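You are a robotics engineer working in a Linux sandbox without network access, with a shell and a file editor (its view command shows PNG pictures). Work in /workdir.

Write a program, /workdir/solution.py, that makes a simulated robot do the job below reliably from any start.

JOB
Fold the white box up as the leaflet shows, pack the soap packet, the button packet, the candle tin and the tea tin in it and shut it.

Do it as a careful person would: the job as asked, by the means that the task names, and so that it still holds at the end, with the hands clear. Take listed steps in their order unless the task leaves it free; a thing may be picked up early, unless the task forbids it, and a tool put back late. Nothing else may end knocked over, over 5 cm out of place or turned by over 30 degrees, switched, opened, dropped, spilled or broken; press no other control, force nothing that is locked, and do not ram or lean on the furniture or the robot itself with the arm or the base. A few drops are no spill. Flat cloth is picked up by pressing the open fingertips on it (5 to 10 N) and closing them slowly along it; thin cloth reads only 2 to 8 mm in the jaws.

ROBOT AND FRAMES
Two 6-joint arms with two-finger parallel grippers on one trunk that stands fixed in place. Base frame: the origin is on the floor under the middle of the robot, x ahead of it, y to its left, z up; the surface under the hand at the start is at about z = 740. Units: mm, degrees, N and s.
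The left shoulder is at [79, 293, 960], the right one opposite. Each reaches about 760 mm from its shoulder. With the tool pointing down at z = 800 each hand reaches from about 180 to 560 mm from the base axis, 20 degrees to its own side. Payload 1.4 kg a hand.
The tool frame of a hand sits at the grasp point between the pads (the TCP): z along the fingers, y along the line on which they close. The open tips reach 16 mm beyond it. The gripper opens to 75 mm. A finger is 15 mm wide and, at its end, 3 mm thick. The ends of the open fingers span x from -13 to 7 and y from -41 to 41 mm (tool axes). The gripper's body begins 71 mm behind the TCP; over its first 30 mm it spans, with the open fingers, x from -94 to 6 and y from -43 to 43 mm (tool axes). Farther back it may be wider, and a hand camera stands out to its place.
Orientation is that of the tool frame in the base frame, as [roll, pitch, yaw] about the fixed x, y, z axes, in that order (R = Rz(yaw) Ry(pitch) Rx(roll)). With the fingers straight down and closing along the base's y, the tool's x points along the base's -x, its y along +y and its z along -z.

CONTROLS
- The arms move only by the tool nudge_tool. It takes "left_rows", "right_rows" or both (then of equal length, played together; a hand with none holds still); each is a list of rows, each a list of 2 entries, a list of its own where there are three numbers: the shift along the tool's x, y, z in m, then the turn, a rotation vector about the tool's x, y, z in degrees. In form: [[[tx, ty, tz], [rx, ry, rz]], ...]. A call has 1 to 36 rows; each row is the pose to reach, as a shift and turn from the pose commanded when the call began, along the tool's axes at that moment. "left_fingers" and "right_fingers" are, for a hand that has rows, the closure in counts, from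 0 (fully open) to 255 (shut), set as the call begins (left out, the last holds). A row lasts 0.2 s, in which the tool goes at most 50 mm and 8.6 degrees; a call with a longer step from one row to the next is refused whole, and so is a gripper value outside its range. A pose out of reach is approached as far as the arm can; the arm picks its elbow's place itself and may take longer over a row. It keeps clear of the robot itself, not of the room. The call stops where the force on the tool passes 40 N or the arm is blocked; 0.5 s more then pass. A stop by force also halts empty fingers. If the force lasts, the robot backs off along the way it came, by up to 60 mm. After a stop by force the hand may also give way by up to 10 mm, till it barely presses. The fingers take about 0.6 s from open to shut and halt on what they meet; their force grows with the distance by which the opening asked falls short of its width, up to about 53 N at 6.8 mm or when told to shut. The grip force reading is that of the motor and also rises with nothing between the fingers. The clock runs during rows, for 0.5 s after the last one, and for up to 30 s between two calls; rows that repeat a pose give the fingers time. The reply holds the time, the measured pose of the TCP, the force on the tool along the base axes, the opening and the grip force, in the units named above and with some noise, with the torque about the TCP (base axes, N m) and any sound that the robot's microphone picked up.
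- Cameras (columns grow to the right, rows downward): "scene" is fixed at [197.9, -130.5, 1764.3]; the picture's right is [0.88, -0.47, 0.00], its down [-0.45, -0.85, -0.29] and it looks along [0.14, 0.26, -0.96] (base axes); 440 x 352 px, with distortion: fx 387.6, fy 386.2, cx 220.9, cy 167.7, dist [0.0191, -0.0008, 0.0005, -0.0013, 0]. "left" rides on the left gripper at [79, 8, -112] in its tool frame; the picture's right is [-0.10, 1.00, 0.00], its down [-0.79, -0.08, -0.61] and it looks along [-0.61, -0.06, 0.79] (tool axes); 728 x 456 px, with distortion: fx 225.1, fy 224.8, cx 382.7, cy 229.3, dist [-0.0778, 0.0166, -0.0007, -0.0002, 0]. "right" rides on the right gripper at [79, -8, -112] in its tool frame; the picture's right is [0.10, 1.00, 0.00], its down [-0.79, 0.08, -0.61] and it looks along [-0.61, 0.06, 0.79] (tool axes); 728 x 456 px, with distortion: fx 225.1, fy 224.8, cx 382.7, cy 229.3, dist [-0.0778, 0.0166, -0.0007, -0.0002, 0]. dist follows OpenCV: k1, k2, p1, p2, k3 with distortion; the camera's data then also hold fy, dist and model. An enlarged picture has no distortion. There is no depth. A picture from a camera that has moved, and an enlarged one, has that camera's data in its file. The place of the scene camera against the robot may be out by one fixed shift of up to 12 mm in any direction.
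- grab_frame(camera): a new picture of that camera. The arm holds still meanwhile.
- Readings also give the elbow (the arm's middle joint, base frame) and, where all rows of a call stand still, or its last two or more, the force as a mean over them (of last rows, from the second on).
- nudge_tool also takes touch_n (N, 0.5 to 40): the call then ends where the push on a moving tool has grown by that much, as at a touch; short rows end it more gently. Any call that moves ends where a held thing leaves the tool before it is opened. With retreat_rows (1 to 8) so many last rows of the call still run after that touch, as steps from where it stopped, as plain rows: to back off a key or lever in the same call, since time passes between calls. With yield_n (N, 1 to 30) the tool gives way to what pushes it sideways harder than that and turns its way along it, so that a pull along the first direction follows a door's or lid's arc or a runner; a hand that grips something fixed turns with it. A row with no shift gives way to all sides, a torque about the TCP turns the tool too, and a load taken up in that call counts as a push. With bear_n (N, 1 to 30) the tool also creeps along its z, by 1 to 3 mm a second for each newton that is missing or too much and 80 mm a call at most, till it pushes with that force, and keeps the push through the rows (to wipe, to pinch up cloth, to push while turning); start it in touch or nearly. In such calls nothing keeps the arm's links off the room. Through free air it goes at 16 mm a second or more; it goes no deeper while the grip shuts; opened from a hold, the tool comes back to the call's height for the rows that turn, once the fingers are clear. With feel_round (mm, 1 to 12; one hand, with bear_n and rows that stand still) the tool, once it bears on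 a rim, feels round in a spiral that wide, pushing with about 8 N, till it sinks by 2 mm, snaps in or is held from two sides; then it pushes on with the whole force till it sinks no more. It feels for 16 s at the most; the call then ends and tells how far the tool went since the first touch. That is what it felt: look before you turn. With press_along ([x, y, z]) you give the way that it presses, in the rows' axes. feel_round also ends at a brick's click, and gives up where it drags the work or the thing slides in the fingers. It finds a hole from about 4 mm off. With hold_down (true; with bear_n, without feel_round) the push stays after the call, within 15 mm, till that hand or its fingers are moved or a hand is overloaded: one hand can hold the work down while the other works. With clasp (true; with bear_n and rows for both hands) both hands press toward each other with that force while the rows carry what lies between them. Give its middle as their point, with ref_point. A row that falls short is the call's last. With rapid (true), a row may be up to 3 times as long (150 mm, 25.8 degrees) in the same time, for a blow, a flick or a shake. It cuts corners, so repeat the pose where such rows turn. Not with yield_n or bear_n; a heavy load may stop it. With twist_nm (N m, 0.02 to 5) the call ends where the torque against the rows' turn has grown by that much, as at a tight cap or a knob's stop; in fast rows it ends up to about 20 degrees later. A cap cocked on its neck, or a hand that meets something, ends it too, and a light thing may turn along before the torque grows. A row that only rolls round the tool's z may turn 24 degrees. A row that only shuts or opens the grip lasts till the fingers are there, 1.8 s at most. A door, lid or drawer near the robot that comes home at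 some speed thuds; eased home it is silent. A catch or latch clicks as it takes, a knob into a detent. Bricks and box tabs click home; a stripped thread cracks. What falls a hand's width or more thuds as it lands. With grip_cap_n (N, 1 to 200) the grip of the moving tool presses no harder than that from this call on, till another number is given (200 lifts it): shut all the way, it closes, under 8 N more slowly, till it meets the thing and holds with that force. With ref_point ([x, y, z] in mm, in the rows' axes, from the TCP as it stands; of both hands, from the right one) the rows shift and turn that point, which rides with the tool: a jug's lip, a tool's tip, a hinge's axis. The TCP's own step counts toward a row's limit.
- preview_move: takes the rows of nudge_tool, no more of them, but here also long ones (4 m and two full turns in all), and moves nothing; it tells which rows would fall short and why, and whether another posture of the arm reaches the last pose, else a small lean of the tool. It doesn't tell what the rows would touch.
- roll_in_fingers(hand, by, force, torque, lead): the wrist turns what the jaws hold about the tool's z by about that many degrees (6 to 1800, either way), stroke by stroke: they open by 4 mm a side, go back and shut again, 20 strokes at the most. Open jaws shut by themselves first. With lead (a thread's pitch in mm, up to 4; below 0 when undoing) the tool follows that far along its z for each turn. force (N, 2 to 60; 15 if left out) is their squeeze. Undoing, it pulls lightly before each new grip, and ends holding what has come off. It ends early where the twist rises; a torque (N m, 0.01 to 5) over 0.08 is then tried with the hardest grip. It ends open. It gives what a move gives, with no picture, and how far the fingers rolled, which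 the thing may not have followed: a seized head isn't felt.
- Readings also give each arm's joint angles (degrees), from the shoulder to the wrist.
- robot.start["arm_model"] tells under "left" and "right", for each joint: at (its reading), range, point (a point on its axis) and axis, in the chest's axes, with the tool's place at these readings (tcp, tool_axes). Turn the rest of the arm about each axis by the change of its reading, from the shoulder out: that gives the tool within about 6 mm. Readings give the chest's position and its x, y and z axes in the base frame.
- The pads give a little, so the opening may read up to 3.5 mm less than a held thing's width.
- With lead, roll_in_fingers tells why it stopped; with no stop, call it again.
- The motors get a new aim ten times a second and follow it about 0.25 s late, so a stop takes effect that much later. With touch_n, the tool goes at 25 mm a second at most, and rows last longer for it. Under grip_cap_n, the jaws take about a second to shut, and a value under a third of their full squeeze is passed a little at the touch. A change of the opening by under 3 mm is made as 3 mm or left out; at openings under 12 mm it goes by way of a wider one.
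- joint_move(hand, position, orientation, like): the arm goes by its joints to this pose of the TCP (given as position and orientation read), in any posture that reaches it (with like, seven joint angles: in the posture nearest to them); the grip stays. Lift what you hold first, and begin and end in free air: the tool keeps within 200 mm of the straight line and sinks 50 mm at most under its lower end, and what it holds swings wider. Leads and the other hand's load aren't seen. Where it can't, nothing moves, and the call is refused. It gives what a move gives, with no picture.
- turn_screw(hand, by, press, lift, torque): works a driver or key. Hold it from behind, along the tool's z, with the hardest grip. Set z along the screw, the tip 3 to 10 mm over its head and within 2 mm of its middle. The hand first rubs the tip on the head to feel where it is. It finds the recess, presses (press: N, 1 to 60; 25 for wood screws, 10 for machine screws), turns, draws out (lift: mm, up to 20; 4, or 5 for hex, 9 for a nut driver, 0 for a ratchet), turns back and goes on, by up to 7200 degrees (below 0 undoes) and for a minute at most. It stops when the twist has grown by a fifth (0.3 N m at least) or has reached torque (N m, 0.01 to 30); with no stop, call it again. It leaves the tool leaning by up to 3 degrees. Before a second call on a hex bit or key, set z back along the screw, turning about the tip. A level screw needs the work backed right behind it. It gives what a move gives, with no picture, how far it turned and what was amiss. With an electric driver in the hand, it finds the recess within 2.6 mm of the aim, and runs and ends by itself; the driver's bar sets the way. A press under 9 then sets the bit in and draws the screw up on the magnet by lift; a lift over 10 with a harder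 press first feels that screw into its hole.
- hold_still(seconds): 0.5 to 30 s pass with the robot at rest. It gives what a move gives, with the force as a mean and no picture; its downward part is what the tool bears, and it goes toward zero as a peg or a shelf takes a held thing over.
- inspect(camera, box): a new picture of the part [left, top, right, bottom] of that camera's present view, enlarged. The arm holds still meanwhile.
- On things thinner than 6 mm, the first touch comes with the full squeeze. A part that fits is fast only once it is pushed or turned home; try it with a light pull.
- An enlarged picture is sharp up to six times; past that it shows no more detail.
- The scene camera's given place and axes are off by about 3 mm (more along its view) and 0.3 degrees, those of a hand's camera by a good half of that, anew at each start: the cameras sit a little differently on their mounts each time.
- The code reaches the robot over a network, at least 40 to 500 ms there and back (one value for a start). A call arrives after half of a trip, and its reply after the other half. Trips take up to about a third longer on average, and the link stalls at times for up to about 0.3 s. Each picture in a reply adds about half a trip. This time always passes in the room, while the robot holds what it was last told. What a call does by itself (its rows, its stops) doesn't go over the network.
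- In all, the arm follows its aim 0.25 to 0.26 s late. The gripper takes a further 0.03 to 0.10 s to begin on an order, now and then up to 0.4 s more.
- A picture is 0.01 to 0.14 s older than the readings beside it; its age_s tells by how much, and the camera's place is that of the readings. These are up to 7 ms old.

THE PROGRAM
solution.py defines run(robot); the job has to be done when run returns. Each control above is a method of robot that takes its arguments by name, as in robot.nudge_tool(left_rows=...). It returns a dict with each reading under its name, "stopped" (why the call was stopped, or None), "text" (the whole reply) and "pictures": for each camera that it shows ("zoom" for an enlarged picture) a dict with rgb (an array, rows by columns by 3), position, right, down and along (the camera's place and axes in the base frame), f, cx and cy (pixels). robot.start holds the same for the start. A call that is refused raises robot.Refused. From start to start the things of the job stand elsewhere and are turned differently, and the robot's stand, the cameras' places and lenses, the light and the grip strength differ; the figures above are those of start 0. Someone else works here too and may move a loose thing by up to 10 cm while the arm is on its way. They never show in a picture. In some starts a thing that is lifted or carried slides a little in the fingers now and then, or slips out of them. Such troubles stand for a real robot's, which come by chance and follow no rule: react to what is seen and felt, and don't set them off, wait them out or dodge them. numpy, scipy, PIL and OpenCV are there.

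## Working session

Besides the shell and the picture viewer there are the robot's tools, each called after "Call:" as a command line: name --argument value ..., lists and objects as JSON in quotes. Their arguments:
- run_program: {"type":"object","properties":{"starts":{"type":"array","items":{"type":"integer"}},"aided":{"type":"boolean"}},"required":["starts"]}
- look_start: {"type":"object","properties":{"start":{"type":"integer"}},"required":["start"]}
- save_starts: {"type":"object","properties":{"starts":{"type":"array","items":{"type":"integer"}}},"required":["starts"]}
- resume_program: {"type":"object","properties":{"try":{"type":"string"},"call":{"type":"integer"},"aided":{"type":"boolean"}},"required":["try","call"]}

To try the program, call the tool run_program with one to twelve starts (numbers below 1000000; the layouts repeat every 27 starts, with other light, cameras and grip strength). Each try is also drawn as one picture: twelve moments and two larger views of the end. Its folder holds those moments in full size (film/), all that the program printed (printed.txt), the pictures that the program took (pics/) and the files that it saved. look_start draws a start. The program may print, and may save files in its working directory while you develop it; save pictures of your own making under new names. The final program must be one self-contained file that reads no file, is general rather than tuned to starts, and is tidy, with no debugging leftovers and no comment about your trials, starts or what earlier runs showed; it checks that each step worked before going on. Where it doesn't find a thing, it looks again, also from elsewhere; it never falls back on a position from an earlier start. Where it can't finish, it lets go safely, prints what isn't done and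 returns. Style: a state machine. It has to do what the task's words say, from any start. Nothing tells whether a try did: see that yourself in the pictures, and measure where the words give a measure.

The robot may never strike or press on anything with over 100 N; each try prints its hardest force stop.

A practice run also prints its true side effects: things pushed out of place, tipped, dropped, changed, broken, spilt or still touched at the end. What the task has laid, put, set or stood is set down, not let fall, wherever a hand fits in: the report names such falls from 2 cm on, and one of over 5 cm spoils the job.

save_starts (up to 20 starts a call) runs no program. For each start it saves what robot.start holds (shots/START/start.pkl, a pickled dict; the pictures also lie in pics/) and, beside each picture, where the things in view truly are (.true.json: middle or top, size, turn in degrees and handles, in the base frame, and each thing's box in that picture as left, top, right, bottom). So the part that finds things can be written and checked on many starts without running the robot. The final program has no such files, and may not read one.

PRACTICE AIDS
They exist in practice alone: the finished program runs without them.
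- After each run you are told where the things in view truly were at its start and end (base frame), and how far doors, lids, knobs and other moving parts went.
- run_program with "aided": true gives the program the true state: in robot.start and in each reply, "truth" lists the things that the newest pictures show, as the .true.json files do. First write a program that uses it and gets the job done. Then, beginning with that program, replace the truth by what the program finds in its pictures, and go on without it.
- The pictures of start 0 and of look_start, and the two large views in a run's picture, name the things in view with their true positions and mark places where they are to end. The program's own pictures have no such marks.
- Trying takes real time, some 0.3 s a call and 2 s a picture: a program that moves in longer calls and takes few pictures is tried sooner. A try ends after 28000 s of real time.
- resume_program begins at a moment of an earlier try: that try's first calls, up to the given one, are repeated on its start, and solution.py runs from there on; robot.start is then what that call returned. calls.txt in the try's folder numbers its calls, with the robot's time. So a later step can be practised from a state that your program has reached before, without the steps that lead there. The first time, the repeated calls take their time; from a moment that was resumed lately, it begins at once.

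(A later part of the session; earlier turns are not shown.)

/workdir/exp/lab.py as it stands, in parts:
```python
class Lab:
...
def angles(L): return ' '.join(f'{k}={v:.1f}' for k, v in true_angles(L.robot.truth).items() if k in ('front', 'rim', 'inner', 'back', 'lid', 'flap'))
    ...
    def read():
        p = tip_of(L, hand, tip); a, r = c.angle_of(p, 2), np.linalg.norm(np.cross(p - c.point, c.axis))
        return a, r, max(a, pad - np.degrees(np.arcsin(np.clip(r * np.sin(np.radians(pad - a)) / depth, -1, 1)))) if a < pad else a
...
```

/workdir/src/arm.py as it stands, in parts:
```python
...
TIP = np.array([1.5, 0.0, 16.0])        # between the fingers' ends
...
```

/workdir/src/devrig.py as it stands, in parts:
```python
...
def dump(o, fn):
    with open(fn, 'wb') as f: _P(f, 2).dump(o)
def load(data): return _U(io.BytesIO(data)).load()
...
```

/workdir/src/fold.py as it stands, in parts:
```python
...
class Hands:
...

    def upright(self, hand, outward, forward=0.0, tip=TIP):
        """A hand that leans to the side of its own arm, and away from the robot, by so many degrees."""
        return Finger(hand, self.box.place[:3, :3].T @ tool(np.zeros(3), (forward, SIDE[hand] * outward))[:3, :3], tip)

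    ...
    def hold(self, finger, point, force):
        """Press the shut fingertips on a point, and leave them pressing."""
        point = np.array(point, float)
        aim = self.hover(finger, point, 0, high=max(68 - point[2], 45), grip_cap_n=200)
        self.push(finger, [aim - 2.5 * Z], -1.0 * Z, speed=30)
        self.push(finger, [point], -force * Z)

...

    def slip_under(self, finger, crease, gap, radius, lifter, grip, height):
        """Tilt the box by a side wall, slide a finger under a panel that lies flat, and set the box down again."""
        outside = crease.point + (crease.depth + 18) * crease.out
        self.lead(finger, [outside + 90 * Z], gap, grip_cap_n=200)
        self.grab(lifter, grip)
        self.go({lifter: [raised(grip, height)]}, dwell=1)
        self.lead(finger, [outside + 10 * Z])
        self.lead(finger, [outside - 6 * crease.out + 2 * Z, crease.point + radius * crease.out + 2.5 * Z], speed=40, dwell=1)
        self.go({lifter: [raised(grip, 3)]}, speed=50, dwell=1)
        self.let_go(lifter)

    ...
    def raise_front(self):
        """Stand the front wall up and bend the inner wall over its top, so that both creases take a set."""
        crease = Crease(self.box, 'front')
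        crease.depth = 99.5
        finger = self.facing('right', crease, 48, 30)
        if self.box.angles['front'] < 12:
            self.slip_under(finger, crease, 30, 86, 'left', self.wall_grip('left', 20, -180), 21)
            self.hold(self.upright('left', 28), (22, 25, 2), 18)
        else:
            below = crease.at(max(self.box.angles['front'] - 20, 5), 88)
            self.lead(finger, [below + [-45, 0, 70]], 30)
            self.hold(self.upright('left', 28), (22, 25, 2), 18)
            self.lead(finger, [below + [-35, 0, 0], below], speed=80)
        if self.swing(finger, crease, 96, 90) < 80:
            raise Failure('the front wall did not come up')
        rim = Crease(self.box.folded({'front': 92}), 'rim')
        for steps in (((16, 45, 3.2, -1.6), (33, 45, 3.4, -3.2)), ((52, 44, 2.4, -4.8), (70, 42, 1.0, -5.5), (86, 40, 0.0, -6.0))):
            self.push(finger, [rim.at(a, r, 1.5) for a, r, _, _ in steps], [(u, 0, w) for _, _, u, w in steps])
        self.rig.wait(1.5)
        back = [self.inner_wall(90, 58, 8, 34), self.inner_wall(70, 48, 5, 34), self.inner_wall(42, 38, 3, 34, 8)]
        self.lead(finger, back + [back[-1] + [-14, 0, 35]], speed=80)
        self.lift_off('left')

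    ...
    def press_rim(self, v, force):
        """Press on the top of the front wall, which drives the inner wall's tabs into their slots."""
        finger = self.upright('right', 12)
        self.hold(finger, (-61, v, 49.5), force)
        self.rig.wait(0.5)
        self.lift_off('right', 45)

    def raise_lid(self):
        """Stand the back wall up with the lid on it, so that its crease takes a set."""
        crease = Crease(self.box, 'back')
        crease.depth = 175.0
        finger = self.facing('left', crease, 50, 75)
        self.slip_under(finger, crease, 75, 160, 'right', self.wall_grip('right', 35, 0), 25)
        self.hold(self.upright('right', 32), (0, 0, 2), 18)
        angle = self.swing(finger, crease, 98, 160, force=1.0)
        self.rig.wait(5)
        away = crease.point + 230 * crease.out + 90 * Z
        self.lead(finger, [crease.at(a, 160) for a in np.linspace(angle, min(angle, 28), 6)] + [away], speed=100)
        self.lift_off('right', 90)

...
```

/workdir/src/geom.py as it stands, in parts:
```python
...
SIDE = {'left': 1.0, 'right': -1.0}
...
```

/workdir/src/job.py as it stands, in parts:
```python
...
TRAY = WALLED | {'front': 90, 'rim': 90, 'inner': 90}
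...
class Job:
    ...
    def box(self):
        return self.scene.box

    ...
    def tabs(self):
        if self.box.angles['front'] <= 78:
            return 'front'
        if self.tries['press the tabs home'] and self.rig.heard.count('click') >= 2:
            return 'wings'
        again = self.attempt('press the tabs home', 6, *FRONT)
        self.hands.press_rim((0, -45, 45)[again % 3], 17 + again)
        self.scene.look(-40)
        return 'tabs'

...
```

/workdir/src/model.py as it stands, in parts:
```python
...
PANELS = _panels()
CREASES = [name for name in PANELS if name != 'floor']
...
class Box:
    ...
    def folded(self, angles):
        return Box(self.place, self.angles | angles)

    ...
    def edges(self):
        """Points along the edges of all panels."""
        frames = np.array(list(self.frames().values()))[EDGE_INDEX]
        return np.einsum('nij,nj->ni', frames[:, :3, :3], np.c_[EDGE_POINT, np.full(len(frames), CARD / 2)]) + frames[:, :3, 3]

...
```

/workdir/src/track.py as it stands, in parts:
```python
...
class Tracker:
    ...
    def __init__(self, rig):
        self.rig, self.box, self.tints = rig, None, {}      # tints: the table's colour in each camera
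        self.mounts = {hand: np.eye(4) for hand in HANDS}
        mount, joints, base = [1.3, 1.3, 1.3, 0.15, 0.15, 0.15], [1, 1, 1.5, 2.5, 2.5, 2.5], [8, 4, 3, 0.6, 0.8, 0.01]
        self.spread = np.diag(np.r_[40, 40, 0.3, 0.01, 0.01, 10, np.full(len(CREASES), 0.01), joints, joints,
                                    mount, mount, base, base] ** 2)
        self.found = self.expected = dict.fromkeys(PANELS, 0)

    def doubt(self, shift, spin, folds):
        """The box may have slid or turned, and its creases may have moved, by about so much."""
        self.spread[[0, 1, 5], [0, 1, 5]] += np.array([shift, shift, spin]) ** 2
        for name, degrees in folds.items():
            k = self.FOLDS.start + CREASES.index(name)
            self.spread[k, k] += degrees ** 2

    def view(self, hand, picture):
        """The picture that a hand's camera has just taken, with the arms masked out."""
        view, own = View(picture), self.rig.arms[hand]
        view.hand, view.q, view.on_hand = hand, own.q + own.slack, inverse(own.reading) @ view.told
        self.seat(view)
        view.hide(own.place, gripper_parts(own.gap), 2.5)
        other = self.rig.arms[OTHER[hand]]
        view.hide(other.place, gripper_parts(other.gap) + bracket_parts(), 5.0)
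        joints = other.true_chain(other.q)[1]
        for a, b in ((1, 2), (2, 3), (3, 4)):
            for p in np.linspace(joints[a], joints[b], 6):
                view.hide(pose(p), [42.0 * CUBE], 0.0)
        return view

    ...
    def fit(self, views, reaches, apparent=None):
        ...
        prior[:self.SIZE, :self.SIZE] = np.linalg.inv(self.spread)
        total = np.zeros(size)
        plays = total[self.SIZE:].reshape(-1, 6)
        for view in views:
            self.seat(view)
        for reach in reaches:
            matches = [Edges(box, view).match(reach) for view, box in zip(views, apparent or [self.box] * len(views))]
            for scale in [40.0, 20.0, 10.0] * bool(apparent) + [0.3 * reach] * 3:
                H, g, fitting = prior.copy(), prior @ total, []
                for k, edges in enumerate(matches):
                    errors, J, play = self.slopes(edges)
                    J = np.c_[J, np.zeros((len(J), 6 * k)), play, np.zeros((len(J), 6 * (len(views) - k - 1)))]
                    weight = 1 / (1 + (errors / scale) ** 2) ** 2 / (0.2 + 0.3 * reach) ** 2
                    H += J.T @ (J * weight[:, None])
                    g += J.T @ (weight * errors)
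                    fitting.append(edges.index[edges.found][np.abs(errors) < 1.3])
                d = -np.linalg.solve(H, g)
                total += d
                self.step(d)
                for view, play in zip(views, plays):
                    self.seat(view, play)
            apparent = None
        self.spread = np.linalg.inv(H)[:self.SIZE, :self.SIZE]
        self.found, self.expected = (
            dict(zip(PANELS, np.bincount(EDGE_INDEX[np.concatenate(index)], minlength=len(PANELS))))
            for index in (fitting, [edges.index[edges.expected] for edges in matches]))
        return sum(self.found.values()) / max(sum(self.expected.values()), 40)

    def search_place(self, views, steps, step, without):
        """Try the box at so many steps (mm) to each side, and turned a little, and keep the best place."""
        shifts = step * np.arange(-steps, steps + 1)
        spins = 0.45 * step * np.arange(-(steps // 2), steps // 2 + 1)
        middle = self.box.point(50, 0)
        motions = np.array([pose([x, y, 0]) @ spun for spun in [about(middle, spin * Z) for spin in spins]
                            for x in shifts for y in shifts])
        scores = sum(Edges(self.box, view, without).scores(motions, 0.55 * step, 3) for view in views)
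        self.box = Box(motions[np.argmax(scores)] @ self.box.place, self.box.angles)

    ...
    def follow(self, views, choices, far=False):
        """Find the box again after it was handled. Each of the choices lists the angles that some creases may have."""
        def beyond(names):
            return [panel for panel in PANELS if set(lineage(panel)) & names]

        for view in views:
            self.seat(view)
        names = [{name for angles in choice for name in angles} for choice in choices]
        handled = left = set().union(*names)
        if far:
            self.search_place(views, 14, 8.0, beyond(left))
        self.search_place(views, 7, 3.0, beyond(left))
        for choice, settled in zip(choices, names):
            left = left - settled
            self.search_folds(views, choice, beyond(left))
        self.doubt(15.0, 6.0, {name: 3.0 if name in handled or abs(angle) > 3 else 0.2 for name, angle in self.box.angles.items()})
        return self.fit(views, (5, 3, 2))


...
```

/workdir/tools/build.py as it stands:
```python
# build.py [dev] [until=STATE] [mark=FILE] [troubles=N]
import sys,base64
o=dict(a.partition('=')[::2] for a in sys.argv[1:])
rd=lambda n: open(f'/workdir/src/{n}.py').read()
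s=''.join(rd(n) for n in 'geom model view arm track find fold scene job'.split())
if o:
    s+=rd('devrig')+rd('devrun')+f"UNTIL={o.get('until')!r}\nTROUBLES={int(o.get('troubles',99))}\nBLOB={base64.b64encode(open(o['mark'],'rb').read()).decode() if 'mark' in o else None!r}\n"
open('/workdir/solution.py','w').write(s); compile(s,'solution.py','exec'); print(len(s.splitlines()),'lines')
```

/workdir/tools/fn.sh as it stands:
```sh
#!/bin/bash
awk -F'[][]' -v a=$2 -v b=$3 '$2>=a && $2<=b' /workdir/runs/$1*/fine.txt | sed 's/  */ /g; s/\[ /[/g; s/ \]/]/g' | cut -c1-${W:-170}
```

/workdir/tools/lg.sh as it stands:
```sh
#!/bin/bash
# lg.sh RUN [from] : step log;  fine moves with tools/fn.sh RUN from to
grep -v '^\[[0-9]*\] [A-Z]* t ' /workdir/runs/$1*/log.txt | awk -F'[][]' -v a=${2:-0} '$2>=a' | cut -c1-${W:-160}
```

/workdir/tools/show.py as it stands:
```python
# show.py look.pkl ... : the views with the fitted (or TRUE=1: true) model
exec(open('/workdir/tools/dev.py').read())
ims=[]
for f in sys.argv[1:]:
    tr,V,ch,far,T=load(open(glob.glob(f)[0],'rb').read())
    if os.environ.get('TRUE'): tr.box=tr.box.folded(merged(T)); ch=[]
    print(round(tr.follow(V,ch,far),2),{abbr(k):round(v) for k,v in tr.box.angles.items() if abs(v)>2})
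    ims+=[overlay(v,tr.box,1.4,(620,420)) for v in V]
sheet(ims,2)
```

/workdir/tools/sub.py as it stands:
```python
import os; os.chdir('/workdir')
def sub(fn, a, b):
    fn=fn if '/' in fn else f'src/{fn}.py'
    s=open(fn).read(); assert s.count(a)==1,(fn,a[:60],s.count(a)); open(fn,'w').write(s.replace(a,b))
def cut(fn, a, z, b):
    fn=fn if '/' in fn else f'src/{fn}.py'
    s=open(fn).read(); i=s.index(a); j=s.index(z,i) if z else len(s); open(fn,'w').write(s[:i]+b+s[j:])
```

```bash
cd /workdir && tools/fn.sh 057 548 558; grep -c '!' runs/057*/fine.txt; grep -o '![lr][0-9]*' runs/057*/fine.txt | sort | uniq -c | tr '\n' ' '; python3 tools/show.py 'runs/057*/look_660_0.pkl'
```

```text
[550] go (338, 3, 90) rim=80 inner=99 front=90 RFE=90 LFE=90 RS=89 LS=89 RBE=91 LBE=90 | r [-61. -1.6 63.5] F [0.3 0. -1.9] g0 
[552] go (338, 3, 90) | r [-62. 0.7 49.9] F [0.5 0.1 -2.5] g0 
[554] go (338, 3, 90) rim=82 inner=97 | r [-63.2 0.6 47.3] F [0. 0.1 -16.2] g0 
[557] lift (338, 3, 90) | r [-62.3 -1.2 92.2] F [-0. -0.1 0.7] g0 
0
0.81 {'front': 89, 'rim': 92, 'inner': 90, 'LS': 89, 'LFE': 91, 'LBE': 90, 'LW': 81, 'RS': 90, 'RFE': 90, 'RBE': 91}
```

View /workdir/pics/m.png

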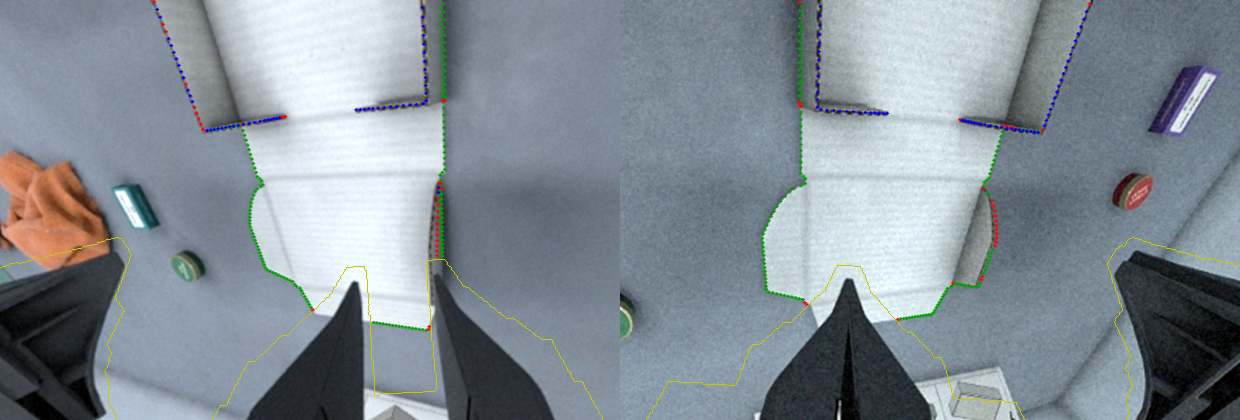

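```bash
cd /workdir && cat > /tmp/p.py <<'EOF'
exec(open('/workdir/tools/sub.py').read())
sub('track',"        self.found = self.expected = dict.fromkeys(PANELS, 0)\n","        self.fixed = set()                                  # creases that are locked in place\n")
cut('track',"        self.found, self.expected = (","    def search_place","        return fitting / max(sum(edges.expected.sum() for edges in matches), 40)\n\n")
sub('track',"H, g, fitting = prior.copy(), prior @ total, []","H, g, fitting = prior.copy(), prior @ total, 0")
sub('track',"fitting.append(edges.index[edges.found][np.abs(errors) < 1.3])","fitting += (np.abs(errors) < 1.3).sum()")
sub('track',"    def view(self, hand, picture):",'''    def fix(self, angles):
        """Some creases are locked at these angles from now on."""
        self.box, self.fixed = self.box.folded(angles), self.fixed | set(angles)
        for name in angles:
            k = self.FOLDS.start + CREASES.index(name)
            self.spread[k, :] = self.spread[:, k] = 0.0
            self.spread[k, k] = 0.5

    def view(self, hand, picture):''')
sub('track',"""        self.doubt(15.0, 6.0, {name: 3.0 if name in handled or abs(angle) > 3 else 0.2 for name, angle in self.box.angles.items()})
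""","""        loose = {name for name, angle in self.box.angles.items() if name in handled or abs(angle) > 3} - self.fixed
        self.doubt(15.0, 6.0, {name: 3.0 if name in loose else 0.2 for name in CREASES})
""")
sub('job',"""        if self.tries['press the tabs home'] and self.rig.heard.count('click') >= 2:
""","""        if self.tries['press the tabs home'] and self.rig.heard.count('click') >= 2:
            self.scene.tracker.fix({name: angle for name, angle in TRAY.items() if 'back' not in name})
""")
sub('fold',"def upright(self, hand, outward, forward=0.0, tip=TIP):","def upright(self, hand, outward, forward=0.0, yaw=0.0, tip=TIP):")
sub('fold',"(forward, SIDE[hand] * outward))[:3, :3], tip)","(forward, SIDE[hand] * outward), yaw)[:3, :3], tip)")
sub('fold',"""        finger = self.upright('right', 12)
        self.hold(finger, (-61, v, 49.5), force)""","""        self.hold(self.upright('right', -2, yaw=90), (-61, v, 49.5), force)""")
sub('fold',"def slip_under(self, finger, crease, gap, radius, lifter, grip, height):","def slip_under(self, finger, crease, gap, radii, lifter, grip, height):")
sub('fold',"""        outside = crease.point + (crease.depth + 18) * crease.out
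""","""        outside, edge, under = (crease.point + radius * crease.out for radius in (radii[0], crease.depth + 12, radii[1]))
""")
sub('fold',"[outside - 6 * crease.out + 2 * Z, crease.point + radius * crease.out + 2.5 * Z]","[edge + 2 * Z, under + 2.5 * Z]")
sub('fold',"crease, 30, 86, 'left'","crease, 30, (118, 86), 'left'")
sub('fold',"crease, 75, 160, 'right'","crease, 75, (193 + 40 * max(np.cos(np.radians(self.box.angles['flap'])), 0), 160), 'right'")
sub('fold',"(22, 25, 2), 18)\n        else","(22, 25, 2), 16)\n        else")
sub('fold',"(22, 25, 2), 18)","(22, 25, 2), 16)")
sub('job',"(0, -45, 45)[again % 3], 17 + again","(0, -45, 45)[again % 3], 19 + again")
EOF
python3 /tmp/p.py; grep -n "\.found\b\|\.expected\b" src/track.py src/scene.py src/job.py src/dev*.py | cut -c1-120; ls runs/057*/mark* | tr '\n' ' ' | sed 's/runs.057_start108.mark_//g'; python3 - <<'EOF'
exec(open('/workdir/tools/dev.py').read())
n,job=load(open('/workdir/runs/057_start108/mark_872.pkl','rb').read()); tr=job.scene.tracker; tr.fixed=set(); tr.fix({name: angle for name, angle in TRAY.items() if 'back' not in name}); dump((n,job),'/workdir/runs/057_start108/mark_872b.pkl')
EOF
python3 tools/build.py dev troubles=0 mark=runs/057_start108/mark_872b.pkl
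```

```text
src/track.py:92:        J[:, self.FOLDS] = turning(centres, axes) * ANCESTORS[EDGE_INDEX[edges.index[edges.found]]]
src/track.py:128:        return fitting / max(sum(edges.expected.sum() for edges in matches), 40)
1027.pkl 1080.pkl 544.pkl 548.pkl 561.pkl 579.pkl 601.pkl 656.pkl 703.pkl 725.pkl 782.pkl 786.pkl 804.pkl 826.pkl 872.pkl 876.pkl 925.pkl 974.pkl 2020 lines
```

Call:
resume_program --try "057_start108" --call 872 --aided true

```text
start 108: the program ran to its end; ended at 1129 s after 311 calls; force stops 0; side effects: none; picture: runs/058_start108/film.png
truly, at the start (base frame, mm): white box middle [374.0, 25.0, 741.0], turned -63.0 degrees; soap packet middle [230.0, 236.0, 749.0], turned 63.0 degrees; white box inside top [375.0, 26.0, 743.0], turned -63.0 degrees; button packet middle [376.0, -193.0, 749.0], turned 106.0 degrees; candle tin middle [347.0, 270.0, 750.0], turned 125.0 degrees; tea tin middle [483.0, -263.0, 750.0], turned -11.0 degrees; white box right front ear middle [343.0, -125.0, 741.0], turned to -0.0 degrees (shut 90.0, open 0.0); white box left side middle [319.0, 132.0, 741.0], turned to 0.0 degrees (shut 90.0, open 0.0); white box left front ear middle [235.0, 89.0, 741.0], turned to -0.0 degrees (shut 90.0, open 0.0); white box inner wall middle [243.0, -41.0, 741.0], turned to -0.0 degrees (shut 90.0, open 0.0); white box wall top middle [267.0, -29.0, 741.0], turned to -0.0 degrees (shut 90.0, open 0.0); white box left back ear middle [402.0, 174.0, 741.0], turned to 0.0 degrees (shut 90.0, open 0.0); white box front wall middle [291.0, -17.0, 741.0], turned to -0.0 degrees (shut 90.0, open 0.0); white box right side middle [428.0, -82.0, 741.0], turned to 0.0 degrees (shut 90.0, open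 0.0); white box back wall middle [456.0, 67.0, 741.0], turned to -0.0 degrees (shut 90.0, open 0.0); white box left lid wing middle [487.0, 206.0, 741.0], turned to 0.0 degrees (shut 90.0, open 0.0)
truly, at the end (base frame, mm): white box middle [322.0, -104.0, 741.0], turned -1.0 degrees; soap packet middle [372.0, -77.0, 752.0], turned -1.0 degrees; white box inside top [322.0, -102.0, 743.0], turned -1.0 degrees; button packet middle [371.0, -125.0, 752.0], turned 178.0 degrees; candle tin middle [265.0, -83.0, 753.0], turned 128.0 degrees; tea tin middle [311.0, -118.0, 753.0], turned -16.0 degrees; white box wall top middle [322.0, -170.0, 789.0], turned to 82.6 degrees (shut 90.0, open 0.0); white box lid flap middle [323.0, -32.0, 912.0], turned to 65.5 degrees (shut 90.0, open 0.0); white box lid middle [323.0, -9.0, 842.0], turned to 43.5 degrees (shut 90.0, open 0.0); white box front wall middle [322.0, -173.0, 765.0], turned to 89.4 degrees (shut 90.0, open 0.0); white box inner wall middle [322.0, -166.0, 766.0], turned to 96.4 degrees (shut 90.0, open 0.0); white box left front ear middle [254.0, -169.0, 765.0], turned to 89.6 degrees (shut 90.0, open 0.0); white box left lid wing middle [232.0, -26.0, 843.0], turned to 90.9 degrees (shut 90.0, open 0.0); white box right lid wing middle [416.0, -28.0, 843.0], turned to 88.8 degrees (shut 90.0, open 0.0); white box left side middle [226.0, -103.0, 765.0], turned to 89.1 degrees (shut 90.0, open 0.0); white box right side middle [419.0, -105.0, 765.0], turned to 89.7 degrees (shut 90.0, open 0.0)
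truly, parts that move: white box right front ear turns from 90 (shut) to 0 (open) degrees: -0 at the start, -0 to 89.6 on the way, 89.6 at the end; white box left side turns from 90 (shut) to 0 (open) degrees: 0 at the start, 0 to 89.1 on the way, 89.1 at the end; white box left front ear turns from 90 (shut) to 0 (open) degrees: -0 at the start, -0 to 89.7 on the way, 89.6 at the end; white box inner wall turns from 90 (shut) to 0 (open) degrees: -0 at the start, -0 to 98.6 on the way, 96.4 at the end; white box wall top turns from 90 (shut) to 0 (open) degrees: -0 at the start, -0 to 82.6 on the way, 82.6 at the end; white box left back ear turns from 90 (shut) to 0 (open) degrees: 0 at the start, 0 to 90.4 on the way, 88.7 at the end; white box front wall turns from 90 (shut) to 0 (open) degrees: -0 at the start, -0 to 89.5 on the way, 89.4 at the end; white box right side turns from 90 (shut) to 0 (open) degrees: 0 at the start, 0 to 89.9 on the way, 89.7 at the end
Trouble while trying to shut the box: the box is not as expected
halted at shut
```

```bash
cd /workdir && tools/lg.sh 058
```

```text
[876]     look 0.75 (325,-62,89) err(-4,-2,-1) rim=90/83 inner=90/96 flap=54/55
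[896]     slip_under right  (330,-63,90) back=2 flap=55 front=89 inner=96 LW=92 lid=2 RBE=91 RS=90 RW=89 rim=83
[916]     swing  95.7 (330,-63,90) back=87 LFE=90 LS=89 lid=10
[921]   raise_lid   (330,-63,90) back=36 flap=52 LBE=90
[925]     look 0.68 (326,-65,90) err(-4,-2,-0) rim=90/83 inner=90/96 back=35 lid=0/-1
[929]     look 0.76 (326,-65,90) err(-4,-2,-0) rim=90/83 inner=90/96 RW=93/89
[934]   locate soap packet  (330,-63,90) lid=-1 RFE=90
[944]   pick soap packet left  (330,-63,90) 
[960]   put   (330,-63,90) 
[964]     look 0.78 (326,-64,90) err(-4,-1,-0) rim=90/83 inner=90/96 RW=93/89
[969]   locate button packet  (330,-63,90) 
[979]   pick button packet right  (330,-63,90) 
[993]   put   (330,-63,90) 
[997]     look 0.80 (326,-64,89) err(-4,-1,-1) rim=90/83 inner=90/96
[1002]   locate candle tin  (330,-63,90) 
[1012]   pick candle tin left  (330,-63,90) 
[1028]   put   (330,-63,90) 
[1032]     look 0.76 (326,-65,90) err(-4,-2,-0) rim=90/83 inner=90/96 RW=93/89
[1037]   locate tea tin  (330,-63,90) 
[1047]   pick tea tin right  (330,-63,90) 
[1061]   put   (330,-63,90) 
[1065]     look 0.78 (326,-64,89) err(-4,-1,-1) rim=90/83 inner=90/96 RW=93/89
[1081]     bring_lid_over  59.5 (330,-63,90) back=90 lid=54
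[1111]   shut   (329,-62,90) back=77 flap=56 lid=58 RBE=89
[1115]     look 0.45 (327,-51,89) err(-2,12,-0) front=88/89 rim=90/83 inner=90/96 back=90/50 lid=9/43 flap=53/56 LBE=93/89 RW=93/89
[1115]     lookF 0.39 (325,-52,89) err(-4,11,0) front=88/89 rim=90/83 inner=90/96 back=90/50 lid=4/43 flap=54/56 RW=93/89
[1119]     look 0.64 (325,-62,88) err(-4,1,-1) front=88/89 rim=90/83 inner=90/96 back=65/50 lid=27/43 flap=60/56 LBE=95/89 RW=93/89
[1135]     bring_lid_over  58.2 (329,-63,89) back=83 lid=61
[1165]   shut   (322,-104,89) back=65 flap=66 lid=50
[1169]     look 0.37 (318,-64,89) err(-4,40,-0) front=88/89 rim=90/83 inner=90/96 back=92 lid=11/44 flap=56/66 RW=93/89
[1169]     lookF 0.43 (319,-100,89) err(-3,4,-0) front=88/89 rim=90/83 inner=90/96 back=84 lid=7/44 flap=60/66 RW=93/89
[1173]     look 0.38 (320,-69,89) err(-2,35,-0) front=88/89 rim=90/83 inner=90/96 back=85/50 lid=16/44 flap=63/66 RW=93/89
[1173]     lookF 0.50 (319,-107,89) err(-3,-3,-0) front=88/89 rim=90/83 inner=90/96 back=53/50 lid=39/44 flap=60/66 RW=95/89
[1177]     look 0.40 (316,-83,89) err(-6,21,0) front=88/89 rim=90/83 inner=90/96 back=84 lid=17/44 flap=60/66 LW=98/91 RW=95/89
[1177]     lookF 0.50 (317,-104,89) err(-5,0,0) front=88/89 rim=90/83 inner=90/96 back=87 lid=0/44 flap=63/66 RW=93/89
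[1177] FAILURE the box is not as expected
```

```bash
cd /workdir; wc -l src/*; tools/fn.sh 058 1065 1115
```

```text
   202 src/arm.py
    48 src/base0.py
    41 src/devrig.py
    86 src/devrun.py
   154 src/find.py
   438 src/fold.py
   113 src/geom.py
   264 src/job.py
   153 src/model.py
   237 src/scene.py
   172 src/track.py
   157 src/view.py
  2065 total
[1067] go (330, -63, 90) | l [301. 1.1 189.] F [-0.5 0.1 0.1] g0 
[1069] go (330, -63, 90) | r [-64.3 -1.6 60.9] F [0.4 0.3 0.1] g0 
[1071] go (330, -63, 90) | r [-65.4 1.5 50.4] F [2. -0.3 -2.3] g0 
[1073] go (330, -63, 90) | r [-66. 1.5 47.5] F [0.1 -0. -11.2] g0 
[1075] go (330, -63, 90) | l [213.9 0.6 49.] F [-1. -0.7 -0.1] g0 
[1077] go (330, -63, 90) lid=5 | l [74.6 2.1 151.7] F [-1.4 -0.2 -0.2] g0 
[1079] go (330, -63, 90) lid=54 back=91 | l [-14. 2. 106.2] F [-1.4 0.1 -2.3] g0 
[1081] go (330, -63, 90) | r [-114.2 1.6 147.5] F [-1. -0.3 0.9] g0 
[1083] go (330, -63, 90) | r [-36.9 -39.5 119.4] F [0. -0.1 -0.5] g74 
[1085] go (330, -63, 90) lid=57 flap=66 | r [-33.4 -41.4 100.1] F [0.4 -0. -2.3] g74 
[1087] go (330, -63, 90) | l [90.9 -38.9 36.3] F [-1.3 -0.2 -0.5] g0 
[1089] go (330, -63, 90) | l [75.2 -39.2 36.7] F [-1.8 -0.3 -0.8] g0 
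[1091] go (330, -63, 90) flap=76 back=90 lid=60 | l [74.2 -40. 36.8] F [-1.8 -0.3 -0.6] g0 | r [-67.4 -41.3 86.3] F [0.8 0.1 -2.2] g74 
[1093] go (329, -61, 90) flap=84 lid=62 | l [73.1 -40.5 37.2] F [-1.4 0.1 -0.3] g0 | r [-63.7 -41.1 77.3] F [1.6 -0.1 -2.9] g74 
[1095] go (329, -61, 90) flap=93 lid=64 | l [72.9 -40.4 37.1] F [-2. 0.1 -0.3] g0 | r [-59.2 -40.9 69.6] F [2.1 0.1 -1.8] g75 
[1097] go (329, -61, 90) flap=97 | l [73.1 -40. 37.] F [-2.7 0. -0.3] g0 | r [-55.6 -40.9 69.8] F [2.5 0.2 -1.2] g75 
[1099] go (329, -61, 90) | l [73.1 -40.1 37.] F [-2.6 0. -0.3] g0 | r [-55.3 -40.8 69.9] F [2.4 0.1 -1.5] g75 
[1101] go (329, -61, 90) flap=100 lid=66 | l [73. -40.1 37.] F [-2.6 0. -0.3] g0 | r [-54.3 -40.6 64.7] F [2.4 -0.2 -4.5] g75 
[1103] go (329, -61, 90) lid=74 flap=94 | l [73.4 -40.3 36.9] F [-2.8 0. -0.4] g0 | r [19.2 -41.4 64.7] F [2.7 -0.1 -8.2] g75 
[1105] go (329, -61, 90) back=86 lid=77 flap=90 | l [75.2 -40.3 36.3] F [-3.7 -0.1 -0.7] g0 | r [21.2 -41.7 63.5] F [2.6 -0.1 -13.] g74 
[1107] go (329, -61, 90) RBE=89 LBE=89 | l [75.5 -40.4 36.2] F [-3.9 -0.1 -0.8] g0 | r [21.7 -41.7 62.6] F [2.6 -0.3 -16.6] g74 
[1109] go (329, -61, 90) | l [75. -39.5 35.3] F [-1.5 -0.1 -0.6] g0 | r [-15.9 -41.4 67.3] F [-0.9 -0.5 -5.6] g74 
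[1111] go (329, -62, 90) flap=56 lid=58 back=77 | l [132.3 -37.2 71.3] F [1.2 -0.1 1.1] g0 | r [-26.1 -38.6 120.8] F [-0.3 -0.1 1.6] g74 
```

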